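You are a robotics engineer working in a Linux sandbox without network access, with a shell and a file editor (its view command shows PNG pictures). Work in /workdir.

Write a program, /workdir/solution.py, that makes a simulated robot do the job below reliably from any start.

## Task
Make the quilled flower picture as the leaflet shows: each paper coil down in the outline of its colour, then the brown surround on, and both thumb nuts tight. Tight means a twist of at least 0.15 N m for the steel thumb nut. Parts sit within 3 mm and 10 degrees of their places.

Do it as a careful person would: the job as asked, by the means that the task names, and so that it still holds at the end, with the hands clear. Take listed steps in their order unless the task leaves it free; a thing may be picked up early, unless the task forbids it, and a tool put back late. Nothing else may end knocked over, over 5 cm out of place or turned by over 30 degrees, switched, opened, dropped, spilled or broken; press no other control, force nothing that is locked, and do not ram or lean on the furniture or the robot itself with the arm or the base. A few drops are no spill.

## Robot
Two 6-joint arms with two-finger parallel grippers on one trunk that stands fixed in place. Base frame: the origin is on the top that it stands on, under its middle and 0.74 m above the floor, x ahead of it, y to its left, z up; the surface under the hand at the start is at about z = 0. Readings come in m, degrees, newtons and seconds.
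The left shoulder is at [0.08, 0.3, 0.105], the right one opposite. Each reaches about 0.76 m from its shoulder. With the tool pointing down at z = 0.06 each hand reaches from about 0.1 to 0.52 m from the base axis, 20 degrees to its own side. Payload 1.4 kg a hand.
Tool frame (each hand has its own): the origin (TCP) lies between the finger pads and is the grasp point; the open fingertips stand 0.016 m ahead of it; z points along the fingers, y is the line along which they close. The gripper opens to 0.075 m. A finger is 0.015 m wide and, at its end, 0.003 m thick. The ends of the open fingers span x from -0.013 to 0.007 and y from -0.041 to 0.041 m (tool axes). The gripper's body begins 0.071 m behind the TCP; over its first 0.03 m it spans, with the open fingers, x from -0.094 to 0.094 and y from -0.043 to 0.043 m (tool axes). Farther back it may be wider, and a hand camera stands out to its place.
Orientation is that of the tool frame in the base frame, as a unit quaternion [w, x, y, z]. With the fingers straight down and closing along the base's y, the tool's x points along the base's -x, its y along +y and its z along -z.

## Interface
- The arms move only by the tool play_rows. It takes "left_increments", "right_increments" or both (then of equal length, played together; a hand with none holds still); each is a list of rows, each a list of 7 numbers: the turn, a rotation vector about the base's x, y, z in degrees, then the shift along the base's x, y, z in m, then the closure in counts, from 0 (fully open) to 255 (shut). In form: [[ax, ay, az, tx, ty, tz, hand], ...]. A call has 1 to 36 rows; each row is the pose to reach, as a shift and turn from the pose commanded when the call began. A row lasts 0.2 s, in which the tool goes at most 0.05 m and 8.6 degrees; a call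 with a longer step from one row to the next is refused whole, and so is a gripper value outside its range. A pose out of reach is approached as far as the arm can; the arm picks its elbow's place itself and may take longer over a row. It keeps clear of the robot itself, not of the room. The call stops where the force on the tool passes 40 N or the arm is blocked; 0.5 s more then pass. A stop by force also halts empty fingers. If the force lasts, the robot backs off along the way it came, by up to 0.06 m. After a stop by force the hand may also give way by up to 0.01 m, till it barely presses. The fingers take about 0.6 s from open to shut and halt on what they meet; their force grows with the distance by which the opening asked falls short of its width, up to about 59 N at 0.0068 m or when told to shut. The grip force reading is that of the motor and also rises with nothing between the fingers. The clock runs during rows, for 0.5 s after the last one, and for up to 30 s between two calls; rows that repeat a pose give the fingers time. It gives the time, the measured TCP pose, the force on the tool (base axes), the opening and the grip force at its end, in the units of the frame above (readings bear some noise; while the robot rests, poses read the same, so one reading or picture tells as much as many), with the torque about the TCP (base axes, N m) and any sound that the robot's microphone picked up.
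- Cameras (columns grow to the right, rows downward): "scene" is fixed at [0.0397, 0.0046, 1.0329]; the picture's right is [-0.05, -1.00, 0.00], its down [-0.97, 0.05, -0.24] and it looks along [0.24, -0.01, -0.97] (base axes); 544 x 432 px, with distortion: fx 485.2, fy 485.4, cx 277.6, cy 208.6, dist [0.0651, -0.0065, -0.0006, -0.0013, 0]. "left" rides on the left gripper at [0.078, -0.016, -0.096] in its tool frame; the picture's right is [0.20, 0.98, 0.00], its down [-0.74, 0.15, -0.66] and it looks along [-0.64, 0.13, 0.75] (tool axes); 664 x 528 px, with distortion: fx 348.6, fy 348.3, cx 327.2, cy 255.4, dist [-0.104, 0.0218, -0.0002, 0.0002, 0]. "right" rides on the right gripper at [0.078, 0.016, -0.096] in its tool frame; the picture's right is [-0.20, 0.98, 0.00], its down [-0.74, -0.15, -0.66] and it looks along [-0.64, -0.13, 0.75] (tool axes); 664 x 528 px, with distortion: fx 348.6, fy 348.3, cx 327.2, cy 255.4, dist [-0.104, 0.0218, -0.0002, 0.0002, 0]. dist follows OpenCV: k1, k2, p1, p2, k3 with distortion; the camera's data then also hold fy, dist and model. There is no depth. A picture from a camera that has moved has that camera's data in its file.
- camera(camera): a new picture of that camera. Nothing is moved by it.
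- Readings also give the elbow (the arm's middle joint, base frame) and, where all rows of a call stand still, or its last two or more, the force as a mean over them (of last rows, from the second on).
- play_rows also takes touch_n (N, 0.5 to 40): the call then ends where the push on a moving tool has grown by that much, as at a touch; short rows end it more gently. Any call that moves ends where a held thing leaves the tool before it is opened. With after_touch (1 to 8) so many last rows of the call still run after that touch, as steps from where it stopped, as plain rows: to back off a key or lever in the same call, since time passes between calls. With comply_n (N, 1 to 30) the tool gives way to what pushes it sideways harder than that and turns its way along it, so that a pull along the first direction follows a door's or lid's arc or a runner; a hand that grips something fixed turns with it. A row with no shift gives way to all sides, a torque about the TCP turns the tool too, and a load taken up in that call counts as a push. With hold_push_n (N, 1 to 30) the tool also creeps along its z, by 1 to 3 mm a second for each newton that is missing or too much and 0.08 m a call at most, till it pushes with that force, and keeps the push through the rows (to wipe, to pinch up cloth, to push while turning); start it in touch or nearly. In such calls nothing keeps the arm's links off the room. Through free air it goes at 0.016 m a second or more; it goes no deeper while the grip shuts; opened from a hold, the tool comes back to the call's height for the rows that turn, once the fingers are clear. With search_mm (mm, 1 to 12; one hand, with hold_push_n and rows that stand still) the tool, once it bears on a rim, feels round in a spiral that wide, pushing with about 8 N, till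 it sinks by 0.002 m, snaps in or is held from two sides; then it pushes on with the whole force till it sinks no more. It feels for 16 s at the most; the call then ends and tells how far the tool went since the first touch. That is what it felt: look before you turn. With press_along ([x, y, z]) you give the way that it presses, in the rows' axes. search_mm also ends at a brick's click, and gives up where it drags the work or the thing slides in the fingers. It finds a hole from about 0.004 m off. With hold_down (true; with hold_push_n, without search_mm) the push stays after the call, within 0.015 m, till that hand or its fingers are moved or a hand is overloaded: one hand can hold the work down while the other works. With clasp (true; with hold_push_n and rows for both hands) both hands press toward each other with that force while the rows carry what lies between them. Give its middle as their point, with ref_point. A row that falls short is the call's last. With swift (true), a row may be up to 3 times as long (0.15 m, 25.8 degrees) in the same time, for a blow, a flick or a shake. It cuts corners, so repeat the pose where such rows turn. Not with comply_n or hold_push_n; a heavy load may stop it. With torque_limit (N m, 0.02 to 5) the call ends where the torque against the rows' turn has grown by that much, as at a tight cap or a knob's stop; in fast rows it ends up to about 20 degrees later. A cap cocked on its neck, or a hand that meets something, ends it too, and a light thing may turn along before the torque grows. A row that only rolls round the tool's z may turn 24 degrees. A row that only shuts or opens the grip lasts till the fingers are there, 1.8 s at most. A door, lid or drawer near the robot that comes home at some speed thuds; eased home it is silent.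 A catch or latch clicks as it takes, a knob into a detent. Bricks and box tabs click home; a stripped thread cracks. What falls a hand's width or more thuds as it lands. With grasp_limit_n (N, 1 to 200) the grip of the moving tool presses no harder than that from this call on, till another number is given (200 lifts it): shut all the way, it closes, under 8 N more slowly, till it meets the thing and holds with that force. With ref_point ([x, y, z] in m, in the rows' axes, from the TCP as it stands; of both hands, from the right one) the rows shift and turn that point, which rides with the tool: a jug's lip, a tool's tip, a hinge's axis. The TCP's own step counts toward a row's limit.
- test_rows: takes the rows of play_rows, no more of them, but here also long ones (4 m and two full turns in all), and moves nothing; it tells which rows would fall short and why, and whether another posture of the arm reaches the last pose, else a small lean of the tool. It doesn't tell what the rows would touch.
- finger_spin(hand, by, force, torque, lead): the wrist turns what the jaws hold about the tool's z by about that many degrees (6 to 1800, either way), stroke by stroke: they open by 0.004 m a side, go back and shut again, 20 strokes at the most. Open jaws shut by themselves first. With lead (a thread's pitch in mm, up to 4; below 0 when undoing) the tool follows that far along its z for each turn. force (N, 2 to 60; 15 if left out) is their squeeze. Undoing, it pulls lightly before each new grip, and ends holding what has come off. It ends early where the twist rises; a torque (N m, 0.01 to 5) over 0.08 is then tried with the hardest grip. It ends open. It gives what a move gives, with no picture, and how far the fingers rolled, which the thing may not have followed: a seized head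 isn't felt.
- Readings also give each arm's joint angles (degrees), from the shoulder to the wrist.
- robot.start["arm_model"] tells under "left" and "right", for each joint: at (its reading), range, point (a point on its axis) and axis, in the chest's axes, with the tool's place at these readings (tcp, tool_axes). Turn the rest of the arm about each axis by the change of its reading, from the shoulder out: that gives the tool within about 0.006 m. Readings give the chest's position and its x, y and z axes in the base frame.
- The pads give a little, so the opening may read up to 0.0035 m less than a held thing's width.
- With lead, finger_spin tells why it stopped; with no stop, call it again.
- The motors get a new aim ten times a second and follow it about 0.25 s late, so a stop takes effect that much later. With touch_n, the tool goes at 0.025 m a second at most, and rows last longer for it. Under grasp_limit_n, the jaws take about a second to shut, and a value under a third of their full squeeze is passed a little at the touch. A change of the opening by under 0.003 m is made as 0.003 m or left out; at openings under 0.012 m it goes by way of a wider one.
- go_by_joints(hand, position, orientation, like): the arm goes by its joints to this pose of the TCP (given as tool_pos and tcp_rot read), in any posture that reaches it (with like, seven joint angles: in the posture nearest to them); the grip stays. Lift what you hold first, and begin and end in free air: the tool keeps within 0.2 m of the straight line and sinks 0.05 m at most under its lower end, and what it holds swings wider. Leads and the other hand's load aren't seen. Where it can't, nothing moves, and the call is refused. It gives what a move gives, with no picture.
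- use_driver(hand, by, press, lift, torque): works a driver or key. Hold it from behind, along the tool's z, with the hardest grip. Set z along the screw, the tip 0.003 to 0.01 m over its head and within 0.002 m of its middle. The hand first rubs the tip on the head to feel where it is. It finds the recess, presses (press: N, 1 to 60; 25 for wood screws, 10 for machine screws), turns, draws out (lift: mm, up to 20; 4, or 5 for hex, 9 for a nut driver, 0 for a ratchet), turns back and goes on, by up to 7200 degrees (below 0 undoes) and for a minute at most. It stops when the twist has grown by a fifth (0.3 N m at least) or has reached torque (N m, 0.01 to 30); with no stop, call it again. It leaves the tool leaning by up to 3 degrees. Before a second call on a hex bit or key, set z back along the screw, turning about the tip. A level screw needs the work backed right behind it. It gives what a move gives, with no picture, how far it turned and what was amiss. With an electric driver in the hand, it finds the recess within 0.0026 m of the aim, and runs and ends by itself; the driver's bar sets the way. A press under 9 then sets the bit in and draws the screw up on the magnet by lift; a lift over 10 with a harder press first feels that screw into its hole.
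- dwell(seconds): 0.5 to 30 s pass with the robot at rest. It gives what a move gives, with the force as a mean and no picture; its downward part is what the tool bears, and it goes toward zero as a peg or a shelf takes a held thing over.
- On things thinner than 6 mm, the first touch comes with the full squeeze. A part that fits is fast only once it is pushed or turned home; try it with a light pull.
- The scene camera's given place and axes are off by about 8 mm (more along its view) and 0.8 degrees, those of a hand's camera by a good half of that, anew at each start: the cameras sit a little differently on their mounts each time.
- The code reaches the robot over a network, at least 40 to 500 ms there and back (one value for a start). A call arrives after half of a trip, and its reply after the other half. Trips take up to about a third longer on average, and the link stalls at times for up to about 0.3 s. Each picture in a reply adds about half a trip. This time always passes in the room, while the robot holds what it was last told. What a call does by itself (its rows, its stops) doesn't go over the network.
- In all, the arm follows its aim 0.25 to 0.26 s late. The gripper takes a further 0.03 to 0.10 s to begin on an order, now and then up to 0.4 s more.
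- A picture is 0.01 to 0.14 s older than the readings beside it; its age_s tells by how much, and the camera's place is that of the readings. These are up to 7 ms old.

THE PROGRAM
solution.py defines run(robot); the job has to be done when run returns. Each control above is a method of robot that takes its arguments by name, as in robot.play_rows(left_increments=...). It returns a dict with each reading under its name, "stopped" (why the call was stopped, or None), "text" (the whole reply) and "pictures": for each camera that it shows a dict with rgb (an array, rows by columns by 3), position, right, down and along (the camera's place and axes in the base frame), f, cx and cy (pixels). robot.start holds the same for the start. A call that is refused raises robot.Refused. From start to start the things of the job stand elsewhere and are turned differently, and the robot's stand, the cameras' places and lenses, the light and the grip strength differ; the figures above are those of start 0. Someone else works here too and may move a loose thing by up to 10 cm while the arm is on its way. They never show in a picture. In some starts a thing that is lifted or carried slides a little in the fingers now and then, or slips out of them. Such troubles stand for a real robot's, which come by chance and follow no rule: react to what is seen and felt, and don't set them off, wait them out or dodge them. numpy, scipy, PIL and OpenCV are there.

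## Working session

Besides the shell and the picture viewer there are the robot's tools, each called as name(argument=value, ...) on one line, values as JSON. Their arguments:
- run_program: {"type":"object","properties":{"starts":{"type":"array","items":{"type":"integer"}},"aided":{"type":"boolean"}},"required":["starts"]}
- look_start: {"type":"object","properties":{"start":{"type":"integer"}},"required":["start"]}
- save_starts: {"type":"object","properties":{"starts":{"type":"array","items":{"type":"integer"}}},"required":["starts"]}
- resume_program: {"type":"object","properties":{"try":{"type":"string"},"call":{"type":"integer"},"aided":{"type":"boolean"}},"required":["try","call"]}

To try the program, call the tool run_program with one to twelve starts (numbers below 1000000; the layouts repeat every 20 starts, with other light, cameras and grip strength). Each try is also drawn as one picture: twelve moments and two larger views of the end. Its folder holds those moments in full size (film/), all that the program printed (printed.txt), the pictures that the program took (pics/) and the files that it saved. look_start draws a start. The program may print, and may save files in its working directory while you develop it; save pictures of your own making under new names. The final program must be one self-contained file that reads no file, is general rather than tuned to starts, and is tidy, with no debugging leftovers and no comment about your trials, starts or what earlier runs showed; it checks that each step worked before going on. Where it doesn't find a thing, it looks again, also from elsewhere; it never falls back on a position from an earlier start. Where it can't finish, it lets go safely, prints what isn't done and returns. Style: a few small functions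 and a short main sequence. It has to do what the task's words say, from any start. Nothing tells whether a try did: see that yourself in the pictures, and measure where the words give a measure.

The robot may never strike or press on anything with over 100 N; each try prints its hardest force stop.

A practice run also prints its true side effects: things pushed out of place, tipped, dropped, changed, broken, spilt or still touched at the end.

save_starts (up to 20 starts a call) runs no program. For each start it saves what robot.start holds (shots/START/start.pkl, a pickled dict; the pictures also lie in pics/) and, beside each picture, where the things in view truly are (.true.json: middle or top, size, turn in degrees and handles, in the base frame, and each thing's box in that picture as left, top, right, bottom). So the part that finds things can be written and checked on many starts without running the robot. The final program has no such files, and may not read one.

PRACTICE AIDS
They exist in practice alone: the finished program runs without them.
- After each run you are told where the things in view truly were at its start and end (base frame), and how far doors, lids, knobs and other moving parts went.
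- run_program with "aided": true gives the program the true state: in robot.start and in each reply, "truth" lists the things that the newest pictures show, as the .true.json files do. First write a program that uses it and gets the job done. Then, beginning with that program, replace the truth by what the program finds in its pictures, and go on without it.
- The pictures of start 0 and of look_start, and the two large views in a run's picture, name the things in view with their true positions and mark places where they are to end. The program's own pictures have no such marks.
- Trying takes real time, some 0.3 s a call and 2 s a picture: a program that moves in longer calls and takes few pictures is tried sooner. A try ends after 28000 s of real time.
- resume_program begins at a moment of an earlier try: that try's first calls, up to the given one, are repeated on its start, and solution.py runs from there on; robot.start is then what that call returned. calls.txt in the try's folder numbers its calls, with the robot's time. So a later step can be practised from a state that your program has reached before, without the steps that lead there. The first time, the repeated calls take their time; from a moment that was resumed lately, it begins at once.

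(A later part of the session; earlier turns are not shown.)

```bash
cd /workdir && ls && wc -l src/* && cat build.sh mk.sh && cat dev.py
```

```text
__pycache__
base.py
build.sh
dbg.py
dev.py
ds.py
e1.py
e2.py
e3.py
e4.py
e5.py
ed.py
exp1.py
good.pkl
kin.py
mk.sh
mont.py
names.py
old_explore.py
pics
poses.pkl
quill.py
replay.py
runs
shots
show.py
solution.py
src
src_v1
src_v2
src_v3
start0
t1.py
t10.py
t11.py
t12.py
t13.py
t14.py
t15.py
t16.py
t17.py
t18.py
t19.py
t2.py
t20.py
t21.py
t22.py
t23.py
t24.py
t25.py
t26.py
t27.py
t28.py
t29.py
t3.py
t30.py
t31.py
t32.py
t33.py
t34.py
t35.py
t36.py
t37.py
t38.py
t39.py
t4.py
t40.py
t41.py
t42.py
t43.py
t44.py
t45.py
t46.py
t47.py
t48.py
t49.py
t5.py
t50.py
t51.py
t52.py
t53.py
t6.py
t7.py
t8.py
t9.py
tr.py
v
vis.py
  258 src/a_geometry.py
  205 src/b_vision.py
  274 src/c_arm.py
  169 src/d_things.py
  276 src/e_bench.py
  148 src/f_plan.py
  320 src/g_acts.py
 1650 total
cat src/?_*.py > quill.py
cat quill.py dev.py > solution.py
# mk.sh experiment.py checkpoint.txt
sh build.sh; (cat $1; echo; echo "STATE = '$(cat $2)'") >> solution.py


# ======== development wrapper
import pickle as _pickle, time as _time, traceback as _tb, builtins as _bi, zlib as _zlib, base64 as _b64, io as _io
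_run = run
STATE = None


class _Proxy:
    def __init__(self, robot):
        self.shown = 0
        self._r, self.start, self.Refused = robot, robot.start, robot.Refused
        self.log = [("start", {}, self._strip(robot.start))]

    def _strip(self, r):
        r = dict(r)
        if r.get("pictures"):
            r["pictures"] = {k: {a: b for a, b in p.items() if a != "rgb"} for k, p in r["pictures"].items()}
        return r

    def __getattr__(self, name):
        def call(**kw):
            try:
                r = getattr(self._r, name)(**kw)
            except self.Refused as e:
                self.log.append((name, kw, str(e)))
                raise
            self.log.append((name, kw, self._strip(r)))
            return r
        return call


_NOTES = []


def note(*words):
    _NOTES.append(" ".join([f"[{len(_P.log) - 1}]"] + [str(np.round(w, 1) if isinstance(w, np.ndarray) else round(float(w), 2) if isinstance(w, (float, np.floating)) else w) for w in words]))
    if str(words[0]).startswith("Setback") and _P.shown < 8:
        _P.shown += 1
        _bi.print(_NOTES[-1][:110])


def print(*words):
    note(*words)
    if not str(words[0]).startswith("Setback"):
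        _bi.print(_NOTES[-1])


def _plain(o):
    if isinstance(o, Place):
        return ("#", (FLOWER + NUTS).index(o))
    if isinstance(o, dict):
        return {_plain(k): _plain(v) for k, v in o.items()}
    if isinstance(o, set):
        return {_plain(k) for k in o}
    if isinstance(o, (Bench, Arm, Thing, Ground)):
        return ("@", type(o).__name__, {k: _plain(v) for k, v in vars(o).items() if k not in ("robot", "shape", "reply")})
    return [_plain(v) for v in o] if isinstance(o, list) else o


def _live(o, robot):
    if isinstance(o, tuple) and len(o) == 2 and isinstance(o[0], str) and o[0] == "#":
        return (FLOWER + NUTS)[o[1]]
    if isinstance(o, dict):
        return {_live(k, robot): _live(v, robot) for k, v in o.items()}
    if isinstance(o, set):
        return {_live(k, robot) for k in o}
    if isinstance(o, tuple) and len(o) == 3 and isinstance(o[0], str) and o[0] == "@":
        x = object.__new__(globals()[o[1]])
        vars(x).update({k: _live(v, robot) for k, v in o[2].items()}, robot=robot, reply=robot.start)
        if o[1] == "Thing":
            x.shape = SHAPES[x.colour]
        return x
    return [_live(v, robot) for v in o] if isinstance(o, list) else o


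def checkpoint(bench):
    if type(_P._r).__name__ != "Replay":
        open(f"ckpt_{len(_P.log) - 1}.txt", "w").write(_b64.b64encode(_zlib.compress(_pickle.dumps(_plain(bench)))).decode())


def restored(robot):
    return _live(_pickle.loads(_zlib.decompress(_b64.b64decode(STATE))), robot)


def _checked(f):
    def g(bench, *a):
        checkpoint(bench)
        return f(bench, *a)
    return g


bring, lay_surround, tighten = _checked(bring), _checked(lay_surround), _checked(tighten)


def run(robot):
    global _P
    np.set_printoptions(suppress=True, linewidth=200)
    _P = _Proxy(robot)
    t0 = _time.process_time()
    try:
        _run(_P) if STATE is None else resume(restored(_P))
    except Exception:
        _bi.print(_tb.format_exc())
    finally:
        print("cpu", round(_time.process_time() - t0), "robot time", [r["time"] for _, _, r in _P.log if isinstance(r, dict) and "time" in r][-1])
        if type(robot).__name__ != "Replay":
            _pickle.dump(_P.log, open("log.pkl", "wb"))
            open("notes.txt", "w").write("\n".join(_NOTES) + "\n")
```

```bash
cd /workdir && cat src/a_geometry.py src/b_vision.py
```

```text
"""Makes the quilled flower picture: ten coils, the surround, two thumb nuts.

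Lengths are in mm and angles in degrees. Poses are 4x4 matrices, often stacks of them. The world
frame lies on the table under the middle of the picture panel, with x away from the robot and z up.
The arms read their own place poorly, so every hand picture is matched to the board's grid and the
flower's outlines, and a Kalman filter learns from that where each hand truly is.
"""
from collections import Counter, namedtuple
from functools import cached_property

import cv2
import numpy as np
from numpy.linalg import inv, norm
from scipy.spatial.transform import Rotation

X, Y, Z = AXES = np.eye(3)
COMPASS = np.column_stack([f(np.arange(20) * np.pi / 10) for f in (np.cos, np.sin)])


# ---------------------------------------------------------------- poses

def pose(place=(0, 0, 0), turn=(0, 0, 0)):
    """Poses from places and rotation vectors."""
    place, turn = np.broadcast_arrays(np.asarray(place, float), np.asarray(turn, float))
    T = np.zeros(place.shape[:-1] + (4, 4))
    T[..., :3, :3] = Rotation.from_rotvec(np.radians(turn.reshape(-1, 3))).as_matrix().reshape(place.shape + (3,))
    T[..., :3, 3] = place
    T[..., 3, 3] = 1
    return T


def about(axis, angle):
    return pose(turn=np.multiply.outer(angle, axis))


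def frame(place, x, y, z):
    T = pose(place)
    T[:3, :3] = Rotation.from_matrix(np.column_stack([x, y, z])).as_matrix()
    return T


def nudge(T, twist):
    """T shifted by twist[:3] and turned about its own origin by twist[3:], both in world axes."""
    twist = np.asarray(twist, float)
    moved = pose(turn=twist[..., 3:]) @ T
    moved[..., :3, 3] = T[..., :3, 3] + twist[..., :3]
    return moved


def gap(T, U):
    """The twist that takes T to U."""
    R = U[..., :3, :3] @ np.swapaxes(T[..., :3, :3], -1, -2)
    turn = Rotation.from_matrix(R.reshape(-1, 3, 3)).as_rotvec(degrees=True)
    return np.concatenate([U[..., :3, 3] - T[..., :3, 3], turn.reshape(R.shape[:-1])], -1)


def carried(T, points):
    return points @ np.swapaxes(T[..., :3, :3], -1, -2) + T[..., None, :3, 3]


def raised(T, height):
    return pose(np.multiply.outer(height, Z)) @ T


def near(T, U, shift, turn):
    twist = gap(T, U)
    return (norm(twist[..., :3], axis=-1) < shift) & (norm(twist[..., 3:], axis=-1) < turn)


def apart(T, U):
    """The level distance between two poses."""
    return norm((T - U)[:2, 3])


def unit(v):
    return v / (norm(v, axis=-1, keepdims=True) + 1e-12)


def slant(T, direction=Z):
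    """The angle between the z axis of T and a direction."""
    return np.degrees(np.arccos(np.clip(T[..., :3, 2] @ direction, -1, 1)))


def yaw_of(T):
    return np.degrees(np.arctan2(T[1, 0], T[0, 0]))


def lattice(*axes):
    return np.stack(np.meshgrid(*axes, indexing="ij"), -1).reshape(-1, len(axes)).astype(float)


def rectangle(x0, x1, y0, y1):
    return np.array([(x0, y0), (x1, y0), (x1, y1), (x0, y1)], float)


def at_height(points, z):
    return np.column_stack([points, np.full(len(points), float(z))])


def closed(polygon):
    return np.vstack([polygon, polygon[:1]])


# ---------------------------------------------------------------- the things of the job

STEP, BRIGHT_LINE, DARK_LINE = (-1, 0, 1), (-.5, 1, -.5), (.5, -1, .5)


def edge(curve, kind, spacing, side=None, flank=0.1):
    """Marks along a curve: a point, one a little ahead, one to the (brighter) side, and the kind."""
    curve = np.asarray(curve, float)
    run = np.r_[0, np.cumsum(norm(np.diff(curve, axis=0), axis=1))]
    count = max(1, round(run[-1] / spacing))
    stops = (np.arange(count) + .5) * run[-1] / count
    here, ahead = (np.column_stack([np.interp(stops + d, run, c) for c in curve.T]) for d in (0, .2))
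    across = unit(np.cross(Z, ahead - here)) if side is None else np.asarray(side)
    return np.stack([here, ahead, here + flank * across, np.tile(kind, (count, 1))], 1)


def dark_disc(centre, radius, z, spacing=.5):
    return edge(closed(at_height(centre + radius * COMPASS[::-1], z)), STEP, spacing)


class Shape:
    """A prism along z whose outline may be pointed at its -x and +x ends; a coil unless said otherwise."""
    handle = np.zeros(3)    # the point that comes between the jaws
    force = 8               # the grip, in N
    floor = 9.5             # how far over its underside the fingertips stay
    depth = 7               # how far it sinks into its place
    clear = .55             # the score with which its face counts as seen

    def __init__(self, length, width, height, points=(.5, .5), turns=0, phase=0, inset=.55):
        self.length, self.width, self.height, self.points = length, width, height, points
        self.turns, self.phase, self.inset = turns, phase, inset
        self.round = length == width
        self.belly = length / 2 * (points[0] - points[1]) / sum(points)
        self.twists = np.arange(0, 360, 30 if self.round else 180 if points[0] == points[1] else 360)
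        ring = self.outline(np.arange(24) * np.pi / 12)
        self.corners = np.vstack([at_height(ring, -height / 2), at_height(ring, height / 2)])
        self.parts = [self.corners]
        self.feet = np.array([(end * (length - width), 0, -height / 2) for end in (-.8, .8)])

    def outline(self, t, inset=0.0):
        a, b = self.points
        bulge = ((1 + np.cos(t)) * (a + b) / (2 * a)) ** a * ((1 - np.cos(t)) * (a + b) / (2 * b)) ** b
        return np.column_stack([(self.length / 2 - inset) * np.cos(t),
                                (self.width / 2 - inset) * np.sign(np.sin(t)) * bulge])

    def rim(self, offset):
        """The 14-sided wall that stands round a coil on the panel."""
        corners = self.outline(np.arange(14) * np.pi / 7)
        normals = unit(np.roll(corners, -1, 0) - corners)[:, ::-1] * (1, -1)
        mitres = unit(normals + np.roll(normals, 1, 0))
        return corners + offset * mitres / (mitres * normals).sum(1, keepdims=True)

    def face(self, side):
        """Marks along the spiral of the upper (1) or lower (-1) face."""
        t = np.linspace(.6, self.turns - .4, 400)
        spiral = self.outline(self.phase + 2 * np.pi * t, self.inset) * (.06 + .94 * t / self.turns)[:, None]
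        return edge(at_height(spiral, side * self.height / 2), BRIGHT_LINE, self.width / 20, flank=.9)


class Nut(Shape):
    force, floor, depth, clear = 35, 4, 6, .5

    def face(self, side):
        """Marks round the hole and round the face."""
        rings = closed(3 * COMPASS), closed(11.75 * COMPASS[::-1])
        return np.vstack([edge(at_height(ring, side * self.height / 2), STEP, 1) for ring in rings])


BOARD_TOP, BATTEN_TOP, PANEL_TOP, RIM_TOP, SURROUND_TOP, STUD_TOP = 16, 24, 28, 35, 40, 52
BOARD, PANEL = rectangle(-120, 210, -400, 400), rectangle(-105, 105, -115, 115)
WINDOW = rectangle(-89, 89, -90, 90)
STUDS = np.array([(0, 103.), (0, -103.)])


class Surround:
    """The brown frame; it is held by a side bar, across the first of its two holes."""
    feet = at_height(STUDS, -6)
    handle, force, width, round, clear = at_height(STUDS, 0)[0], 200, 25, False, .5
    parts = [np.vstack([at_height(rectangle(*bar), z) for z in (-6, 6)]) for bar in
             ((-105, -89, -115, 115), (89, 105, -115, 115), (-105, 105, -115, -90), (-105, 105, 90, 115))]
    corners = at_height(np.vstack([lattice((-97, 97), np.arange(-108, 109, 6)),
                                   lattice(np.r_[-94:-9:6, 10:95:6], (-103, 103))]), -6)


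CENTRE = Shape(24, 24, 17, turns=4)
PETAL = Shape(40, 24, 17, (.835, .477), turns=4, phase=np.pi, inset=.85)
LEAF = Shape(46, 18, 17, (.58, .58), turns=3, inset=.4)
BUD = Shape(18, 18, 17, turns=3)
NUT, SURROUND = Nut(24.4, 24.4, 14), Surround()
SHAPES = dict(yellow=CENTRE, orange=PETAL, red=PETAL, blue=PETAL, purple=PETAL, pink=PETAL,
              green=LEAF, teal=BUD, steel=NUT, brown=SURROUND)


class Place:
    """Where a part belongs on the panel."""

    def __init__(self, colour, x, y, yaw=0.0, out=0.0, foot=PANEL_TOP):
        self.colour, self.shape = colour, SHAPES[colour]
        self.pose = pose((x, y, foot + self.shape.height / 2), yaw * Z) @ pose(out * X)


FLOWER = [Place("yellow", 20, 0, 90),
          Place("orange", 20, 0, -72, 41.5), Place("red", 20, 0, 0, 41.5), Place("blue", 20, 0, 72, 41.5),
          Place("purple", 20, 0, 144, 41.5), Place("pink", 20, 0, -144, 41.5),
          Place("green", -61.5, -31.06, -70), Place("green", -61.5, 31.06, 70),
          Place("teal", -24.3, -66.1, 90), Place("teal", -24.3, 66.1, 90)]
NUTS = [Place("steel", *stud, foot=STUD_TOP - NUT.depth) for stud in STUDS]
HOME = pose((0, 0, (PANEL_TOP + SURROUND_TOP) / 2))
STEMS = [((5, 0), (-85.5, 0)), ((-45, 0), (-28, 55)), ((-45, 0), (-28, -55))]


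def rim_of(place, offset, z):
    return at_height(carried(place.pose, at_height(place.shape.rim(offset), 0))[:, :2], z)


GRID = [((x, -385), (x, 385)) for x in range(-105, 196, 50)] + [((-105, y), (195, y)) for y in range(-375, 376, 50)]
GRID_MARKS = np.vstack([edge(at_height(np.array(line) - .4, BOARD_TOP), BRIGHT_LINE, 6.25, flank=.8) for line in GRID])
PANEL_MARKS = np.vstack([edge(closed(at_height(PANEL, PANEL_TOP)), STEP, 5)]
                        + [edge(at_height(np.array(line), PANEL_TOP), DARK_LINE, 4, flank=2) for line in STEMS]
                        + [edge(closed(rim_of(place, 3, RIM_TOP)), STEP, 3.5) for place in FLOWER])


# ---------------------------------------------------------------- the hand

TIP = 15.7
FINGER = ((0, 2.9), (6, 3.8), (12, 4.8), (20, 6.3), (30, 9), (40, 18), (55, 31), (72, 35))


def finger(side, opening):
    """Points on a finger in the tool frame; FINGER gives its thickness by the height over its tip."""
    return np.array([(x, side * (opening / 2 + y), TIP - h) for h, thick in FINGER for y in (0, thick)
                     for x in np.linspace(-6 - .77 * min(h, 60), 6.1 - .6 * max(y - 9, 0), 3 + h // 12)])


def finger_marks(opening):
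    """The finger edges that the hand's camera sees against the background."""
    marks, h = [], np.linspace(1, 30, 8)
    for s in (1, -1):
        y = s * opening / 2
        outer = np.column_stack([6.1 + 0 * h, y + s * (2.84 + .139 * h + .0015 * h * h), TIP - h])
        marks += [edge(outer, STEP, 2, s * Y), edge([(-6.8, y, TIP - 1), (-29.1, y, TIP - 30)], STEP, 2.5, -s * Y),
                  edge([(4.5, y, TIP), (-4.5, y, TIP)], STEP, 1.8, -s * Y),
                  edge([(6.1, y + s * .8, TIP), (6.1, y + s * 2, TIP)], STEP, .4, Z)]
    return np.vstack(marks)


PALM = lattice(np.linspace(-94, 14, 5), np.linspace(-62, 62, 6), (-50, -95))
WRIST = lattice((-80, -44, -8), (-36, 0, 36), (-140, -200))
LENS = lattice((45, 76, 106), (-30, 0, 30), (-88, -126))


def hand(opening):
    return np.vstack([finger(1, opening), finger(-1, opening), PALM, WRIST, LENS])


# ---------------------------------------------------------------- pictures

HUES = dict(red=(340, 369, .6), pink=(8, 45, .16), purple=(41, 100, .35), blue=(110, 162, .3), teal=(162, 205, .35),
            green=(205, 260, .35), yellow=(260, 303, .68), orange=(300, 340, .66))
BOARD_CHROMA, SURROUND_REDNESS = np.array([.2, -.16]), .27


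def sample(image, pixels):
    if not pixels.size:
        return np.zeros(pixels.shape[:-1] + image.shape[2:])
    flat = np.ascontiguousarray(pixels, np.float32).reshape(-1, pixels.shape[-2], 2)
    found = cv2.remap(image, flat, None, cv2.INTER_LINEAR, borderMode=cv2.BORDER_REPLICATE)
    return found.reshape(pixels.shape[:-1] + image.shape[2:])


def disc(diameter):
    return cv2.getStructuringElement(cv2.MORPH_ELLIPSE, (int(diameter) | 1,) * 2)


class View:
    """A picture, its camera's pose, and a mask of what the hand hides in it."""

    def __init__(self, picture, tint=(0, 0)):
        self.rgb = np.asarray(picture["rgb"], np.float32)
        self.log = np.log(self.rgb + 20)
        self.grey = np.log(self.rgb.mean(2) + 10)
        self.pose = frame(1000 * np.array(picture["position"]), picture["right"], picture["down"], picture["along"])
        self.focal = np.array([picture["f"], picture.get("fy", picture["f"])])
        self.middle = np.array([picture["cx"], picture["cy"]])
        self.distortion = np.array(picture.get("dist", np.zeros(5)), float)
        self.hidden = np.zeros(self.grey.shape, np.uint8)
        soft = np.log(cv2.GaussianBlur(self.rgb, (0, 0), .7) + 8)
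        self.tint = np.asarray(tint, np.float32)
        self.chroma = soft[..., ::2] - soft[..., 1:2] - self.tint

    @cached_property
    def redness(self):
        excess = self.rgb[..., 0] + 8 - np.exp(SURROUND_REDNESS + self.tint[0]) * (self.rgb[..., 1] + 8)
        return cv2.GaussianBlur(excess, (0, 0), 1) / 50

    def project(self, points, camera=None):
        local = carried(inv(self.pose if camera is None else camera), points)
        flat = np.clip(local[..., :2] / np.maximum(local[..., 2:], 1), -4, 4)
        k1, k2, p1, p2, k3 = self.distortion
        r2 = np.minimum((flat * flat).sum(-1, keepdims=True), 2.5)
        bent = flat * (1 + r2 * (k1 + r2 * (k2 + r2 * k3)) + 2 * (flat * (p2, p1)).sum(-1, keepdims=True))
        return (bent + r2 * (p2, p1)) * self.focal + self.middle

    def rays(self, pixels):
        flat = cv2.undistortPoints(((np.asarray(pixels, float) - self.middle) / self.focal).reshape(-1, 1, 2),
                                   np.eye(3), self.distortion)
        return at_height(flat[:, 0], 1) @ self.pose[:3, :3].T

    def on_level(self, pixels, z):
        rays = self.rays(pixels)
        return self.pose[:3, 3] + rays * ((z - self.pose[2, 3]) / np.minimum(rays[:, 2], -1e-3))[:, None]

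    def scale(self, point):
        """Pixels per mm at a point."""
        return self.focal[0] / max((point - self.pose[:3, 3]) @ self.pose[:3, 2], 40)

    def sees(self, points, border=5):
        pixels = self.project(points)
        inside = ((pixels > border) & (pixels < np.array(self.grey.shape[::-1]) - border)).all(-1)
        return inside & (sample(self.hidden, pixels) == 0)

    def cover(self, mask, points, margin):
        """Paints the convex hull of the points into a mask."""
        hull = cv2.convexHull(np.round(self.project(points)).astype(np.int32))
        cv2.fillConvexPoly(mask, hull, 1)
        cv2.polylines(mask, [hull], True, 1, max(1, int(2 * margin)))

    def coloured(self, colour, enough=1.0):
        """A mask of a colour; HUES gives its range of hue and its least strength."""
        low, high, least = np.minimum(HUES[colour], (np.inf, np.inf, enough))
        strength, hue = cv2.cartToPolar(*cv2.split(self.chroma), angleInDegrees=True)
        least = np.interp(self.grey, (3.4, 4.5, 5.2), (least + .3, least, least * .8))
        return (((hue - low) % 360 < high - low) & (strength > least) & (self.hidden == 0)).astype(np.uint8)


def blobs(mask, thinnest):
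    """The pixels of each patch of a mask, without specks and lines."""
    mask = cv2.morphologyEx(mask, cv2.MORPH_CLOSE, disc(thinnest))
    count, labels = cv2.connectedComponents(cv2.morphologyEx(mask, cv2.MORPH_OPEN, disc(thinnest)))
    return [np.argwhere(labels == i)[:, ::-1] for i in range(1, count)]


# ---------------------------------------------------------------- fitting models to pictures

def spread(shift, turn):
    return np.diag(np.r_[np.broadcast_to(shift, 3), np.broadcast_to(turn, 3)].astype(float))


def settle(misses, start, doubt, guess=None, rounds=6, soft=2.0):
    """Robust Gauss-Newton on poses near their starts; doubt is a root of the prior covariance.

    Gives the poses, their steps from the start in units of doubt, those steps' covariance and the cost."""
    step = np.zeros(start.shape[:-2] + (6,)) if guess is None else guess
    probes = np.vstack([np.zeros(6), .01 * np.eye(6)])
    for _ in range(rounds):
        miss = misses(nudge(start[..., None, :, :], (step[..., None, :] + probes) @ np.swapaxes(doubt, -1, -2)))
        slope = (miss[..., 1:, :] - miss[..., :1, :]) / .01
        weighted = slope / (1 + (miss[..., :1, :] / soft) ** 2)
        covariance = inv(weighted @ np.swapaxes(slope, -1, -2) + np.eye(6))
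        step = step - (covariance @ (weighted @ miss[..., 0, :, None] + step[..., None]))[..., 0]
    best = nudge(start, (doubt @ step[..., None])[..., 0])
    cost = soft ** 2 * np.log1p((misses(best) / soft) ** 2).sum(-1) + (step ** 2).sum(-1)
    return best, step, covariance, cost


def profiles(image, pixels, kinds, reach):
    """How well each mark matches the picture at a row of offsets across it."""
    normal = unit(pixels[1] - pixels[0])[:, ::-1] * (-1, 1)
    flank = ((pixels[2] - pixels[0]) * normal).sum(1)
    normal *= np.where(flank < 0, -1, 1)[:, None]
    offsets = np.arange(-2 * round(reach), 2 * round(reach) + 1) / 2
    across = offsets + np.multiply.outer([-1, 0, 1], np.abs(flank) + 1)[..., None]
    values = sample(image, pixels[0][:, None] + across[..., None] * normal[:, None])
    match = (values * kinds.T[..., None]).sum(0)
    return normal, offsets, match, match - np.abs(kinds[:, 1:2] * (values[0] - values[2])) / 2


def best_shift(normal, offsets, strength):
    """The picture shift under which most marks find their like."""
    ticks = np.arange(-offsets[-1], offsets[-1] + .1, max(1, offsets[-1] / 14))
    shifts = lattice(ticks, ticks)
    shifts = shifts[norm(shifts, axis=1) <= offsets[-1]]
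    table = cv2.GaussianBlur(np.clip(strength, 0, .4), (0, 1), 1 + offsets[-1] / 6)
    columns = np.round(2 * (shifts @ normal.T + offsets[-1])).astype(int)
    return shifts[table[np.arange(len(normal)), columns].sum(1).argmax()]


Fit = namedtuple("Fit", "pose covariance found score")


def track(image, project, marks, start, doubt, reach, window=3):
    """Fits a pose so that project(pose, points) lays the marks onto the picture's edges and lines."""
    best, step, rows = start, None, np.arange(len(marks))
    for stage, span in enumerate((reach + window, window, 3, 2)):
        pixels = np.stack([project(best, marks[:, i]) for i in range(3)])
        normal, offsets, match, strength = profiles(image, pixels, marks[:, 3], span)
        expected = normal @ best_shift(normal, offsets, strength) if stage == 0 else np.zeros(len(marks))
        near = np.abs(offsets - expected[:, None]) <= min(window, span)
        peak = np.clip(np.where(near, match, -9).argmax(1), 1, len(offsets) - 2)
        before, top, after = (match[rows, peak + i] for i in (-1, 0, 1))
        offset = offsets[peak] + np.clip((after - before) / (4 * (2 * top - before - after) + 1e-6), -.5, .5)
        found = (strength[rows, peak] > .07) & (top >= np.maximum(before, after))
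        weight = found / (.3 * np.sqrt(max(1, found.sum() / 80)) * (2.5, 1.5, 1, 1)[stage])
        aim = pixels[0] + offset[:, None] * normal
        best, step, covariance, _ = settle(lambda T: ((project(T, marks[:, 0]) - aim) * normal).sum(-1) * weight,
                                           start, doubt, step, 3, weight.max() * (2.5, 1, .6, .5)[stage] + 1e-6)
    pixels = np.stack([project(best, marks[:, i]) for i in range(3)])
    found &= np.abs(((pixels[0] - aim) * normal).sum(-1)) < .8
    match = profiles(image, pixels, marks[:, 3], 0)[2]
    return Fit(best, doubt @ covariance @ doubt.T, found, np.tanh(match / .25).mean())


def track_thing(view, marks, start, doubt, reach, image=None, window=2):
    """Fits the pose of a thing by those of its marks that are in sight."""
    seen = view.sees(carried(start, marks[:, 0]))
    if seen.sum() < 25:
        return Fit(start, doubt @ doubt.T, np.zeros(1, bool), 0.0)
    return track(view.grey if image is None else image, lambda T, points: view.project(carried(T, points)),
                 marks[seen], start, doubt, reach * view.scale(start[:3, 3]), window)


def track_face(view, shape, start, doubt, reach):
    """Fits the face that is in sight; a spiral also matches a turn off, so several reaches are tried.

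    A nut's face mirrors what is over it, so its edges are sought where the picture gets unlike that face."""
    side, image = np.sign(start[:3, 2] @ (view.pose[:3, 3] - start[:3, 3])), view.grey
    if shape is NUT:
        face = view.project(carried(start, at_height(7.5 * COMPASS, side * NUT.height / 2)))
        image = norm(view.log - np.median(sample(view.log, face), 0), axis=-1)
    return best_fit(track_thing(view, shape.face(side), start, doubt, share * reach, image) for share in (0, .4, 1))


def best_fit(fits):
    return max(fits, key=lambda fit: fit.score)


def find_flower(view):
    """The camera's pose in the world from the flower's coloured patches, or None."""
    patches = []
    for colour in HUES:
        for blob in blobs(view.coloured(colour, .45), 4 * view.scale(np.zeros(3)) + 1):
            spot = view.on_level(blob.mean(0), RIM_TOP)[0]
            if 60 < len(blob) / view.scale(spot) ** 2 < 1100:
                patches += [(spot[:2] - place.pose[:2, 3], place.pose[:3, 3] - 5 * Z, blob.mean(0))
                            for place in FLOWER if place.colour == colour]
    if not patches:
        return None
    origins, places, pixels = map(np.array, zip(*patches))
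    agree = max(norm(origins[:, None] - origins, axis=2) < 20, key=sum)
    if agree.sum() < 6:
        return None
    start = pose(-np.r_[np.median(origins[agree], 0), 0]) @ view.pose
    noise = view.scale(np.r_[origins[agree][0], PANEL_TOP])

    def misses(T):
        return (view.project(places[agree], T) - pixels[agree]).reshape(T.shape[:-2] + (-1,)) / noise

    return settle(misses, start, spread(25, 4))[0]
```

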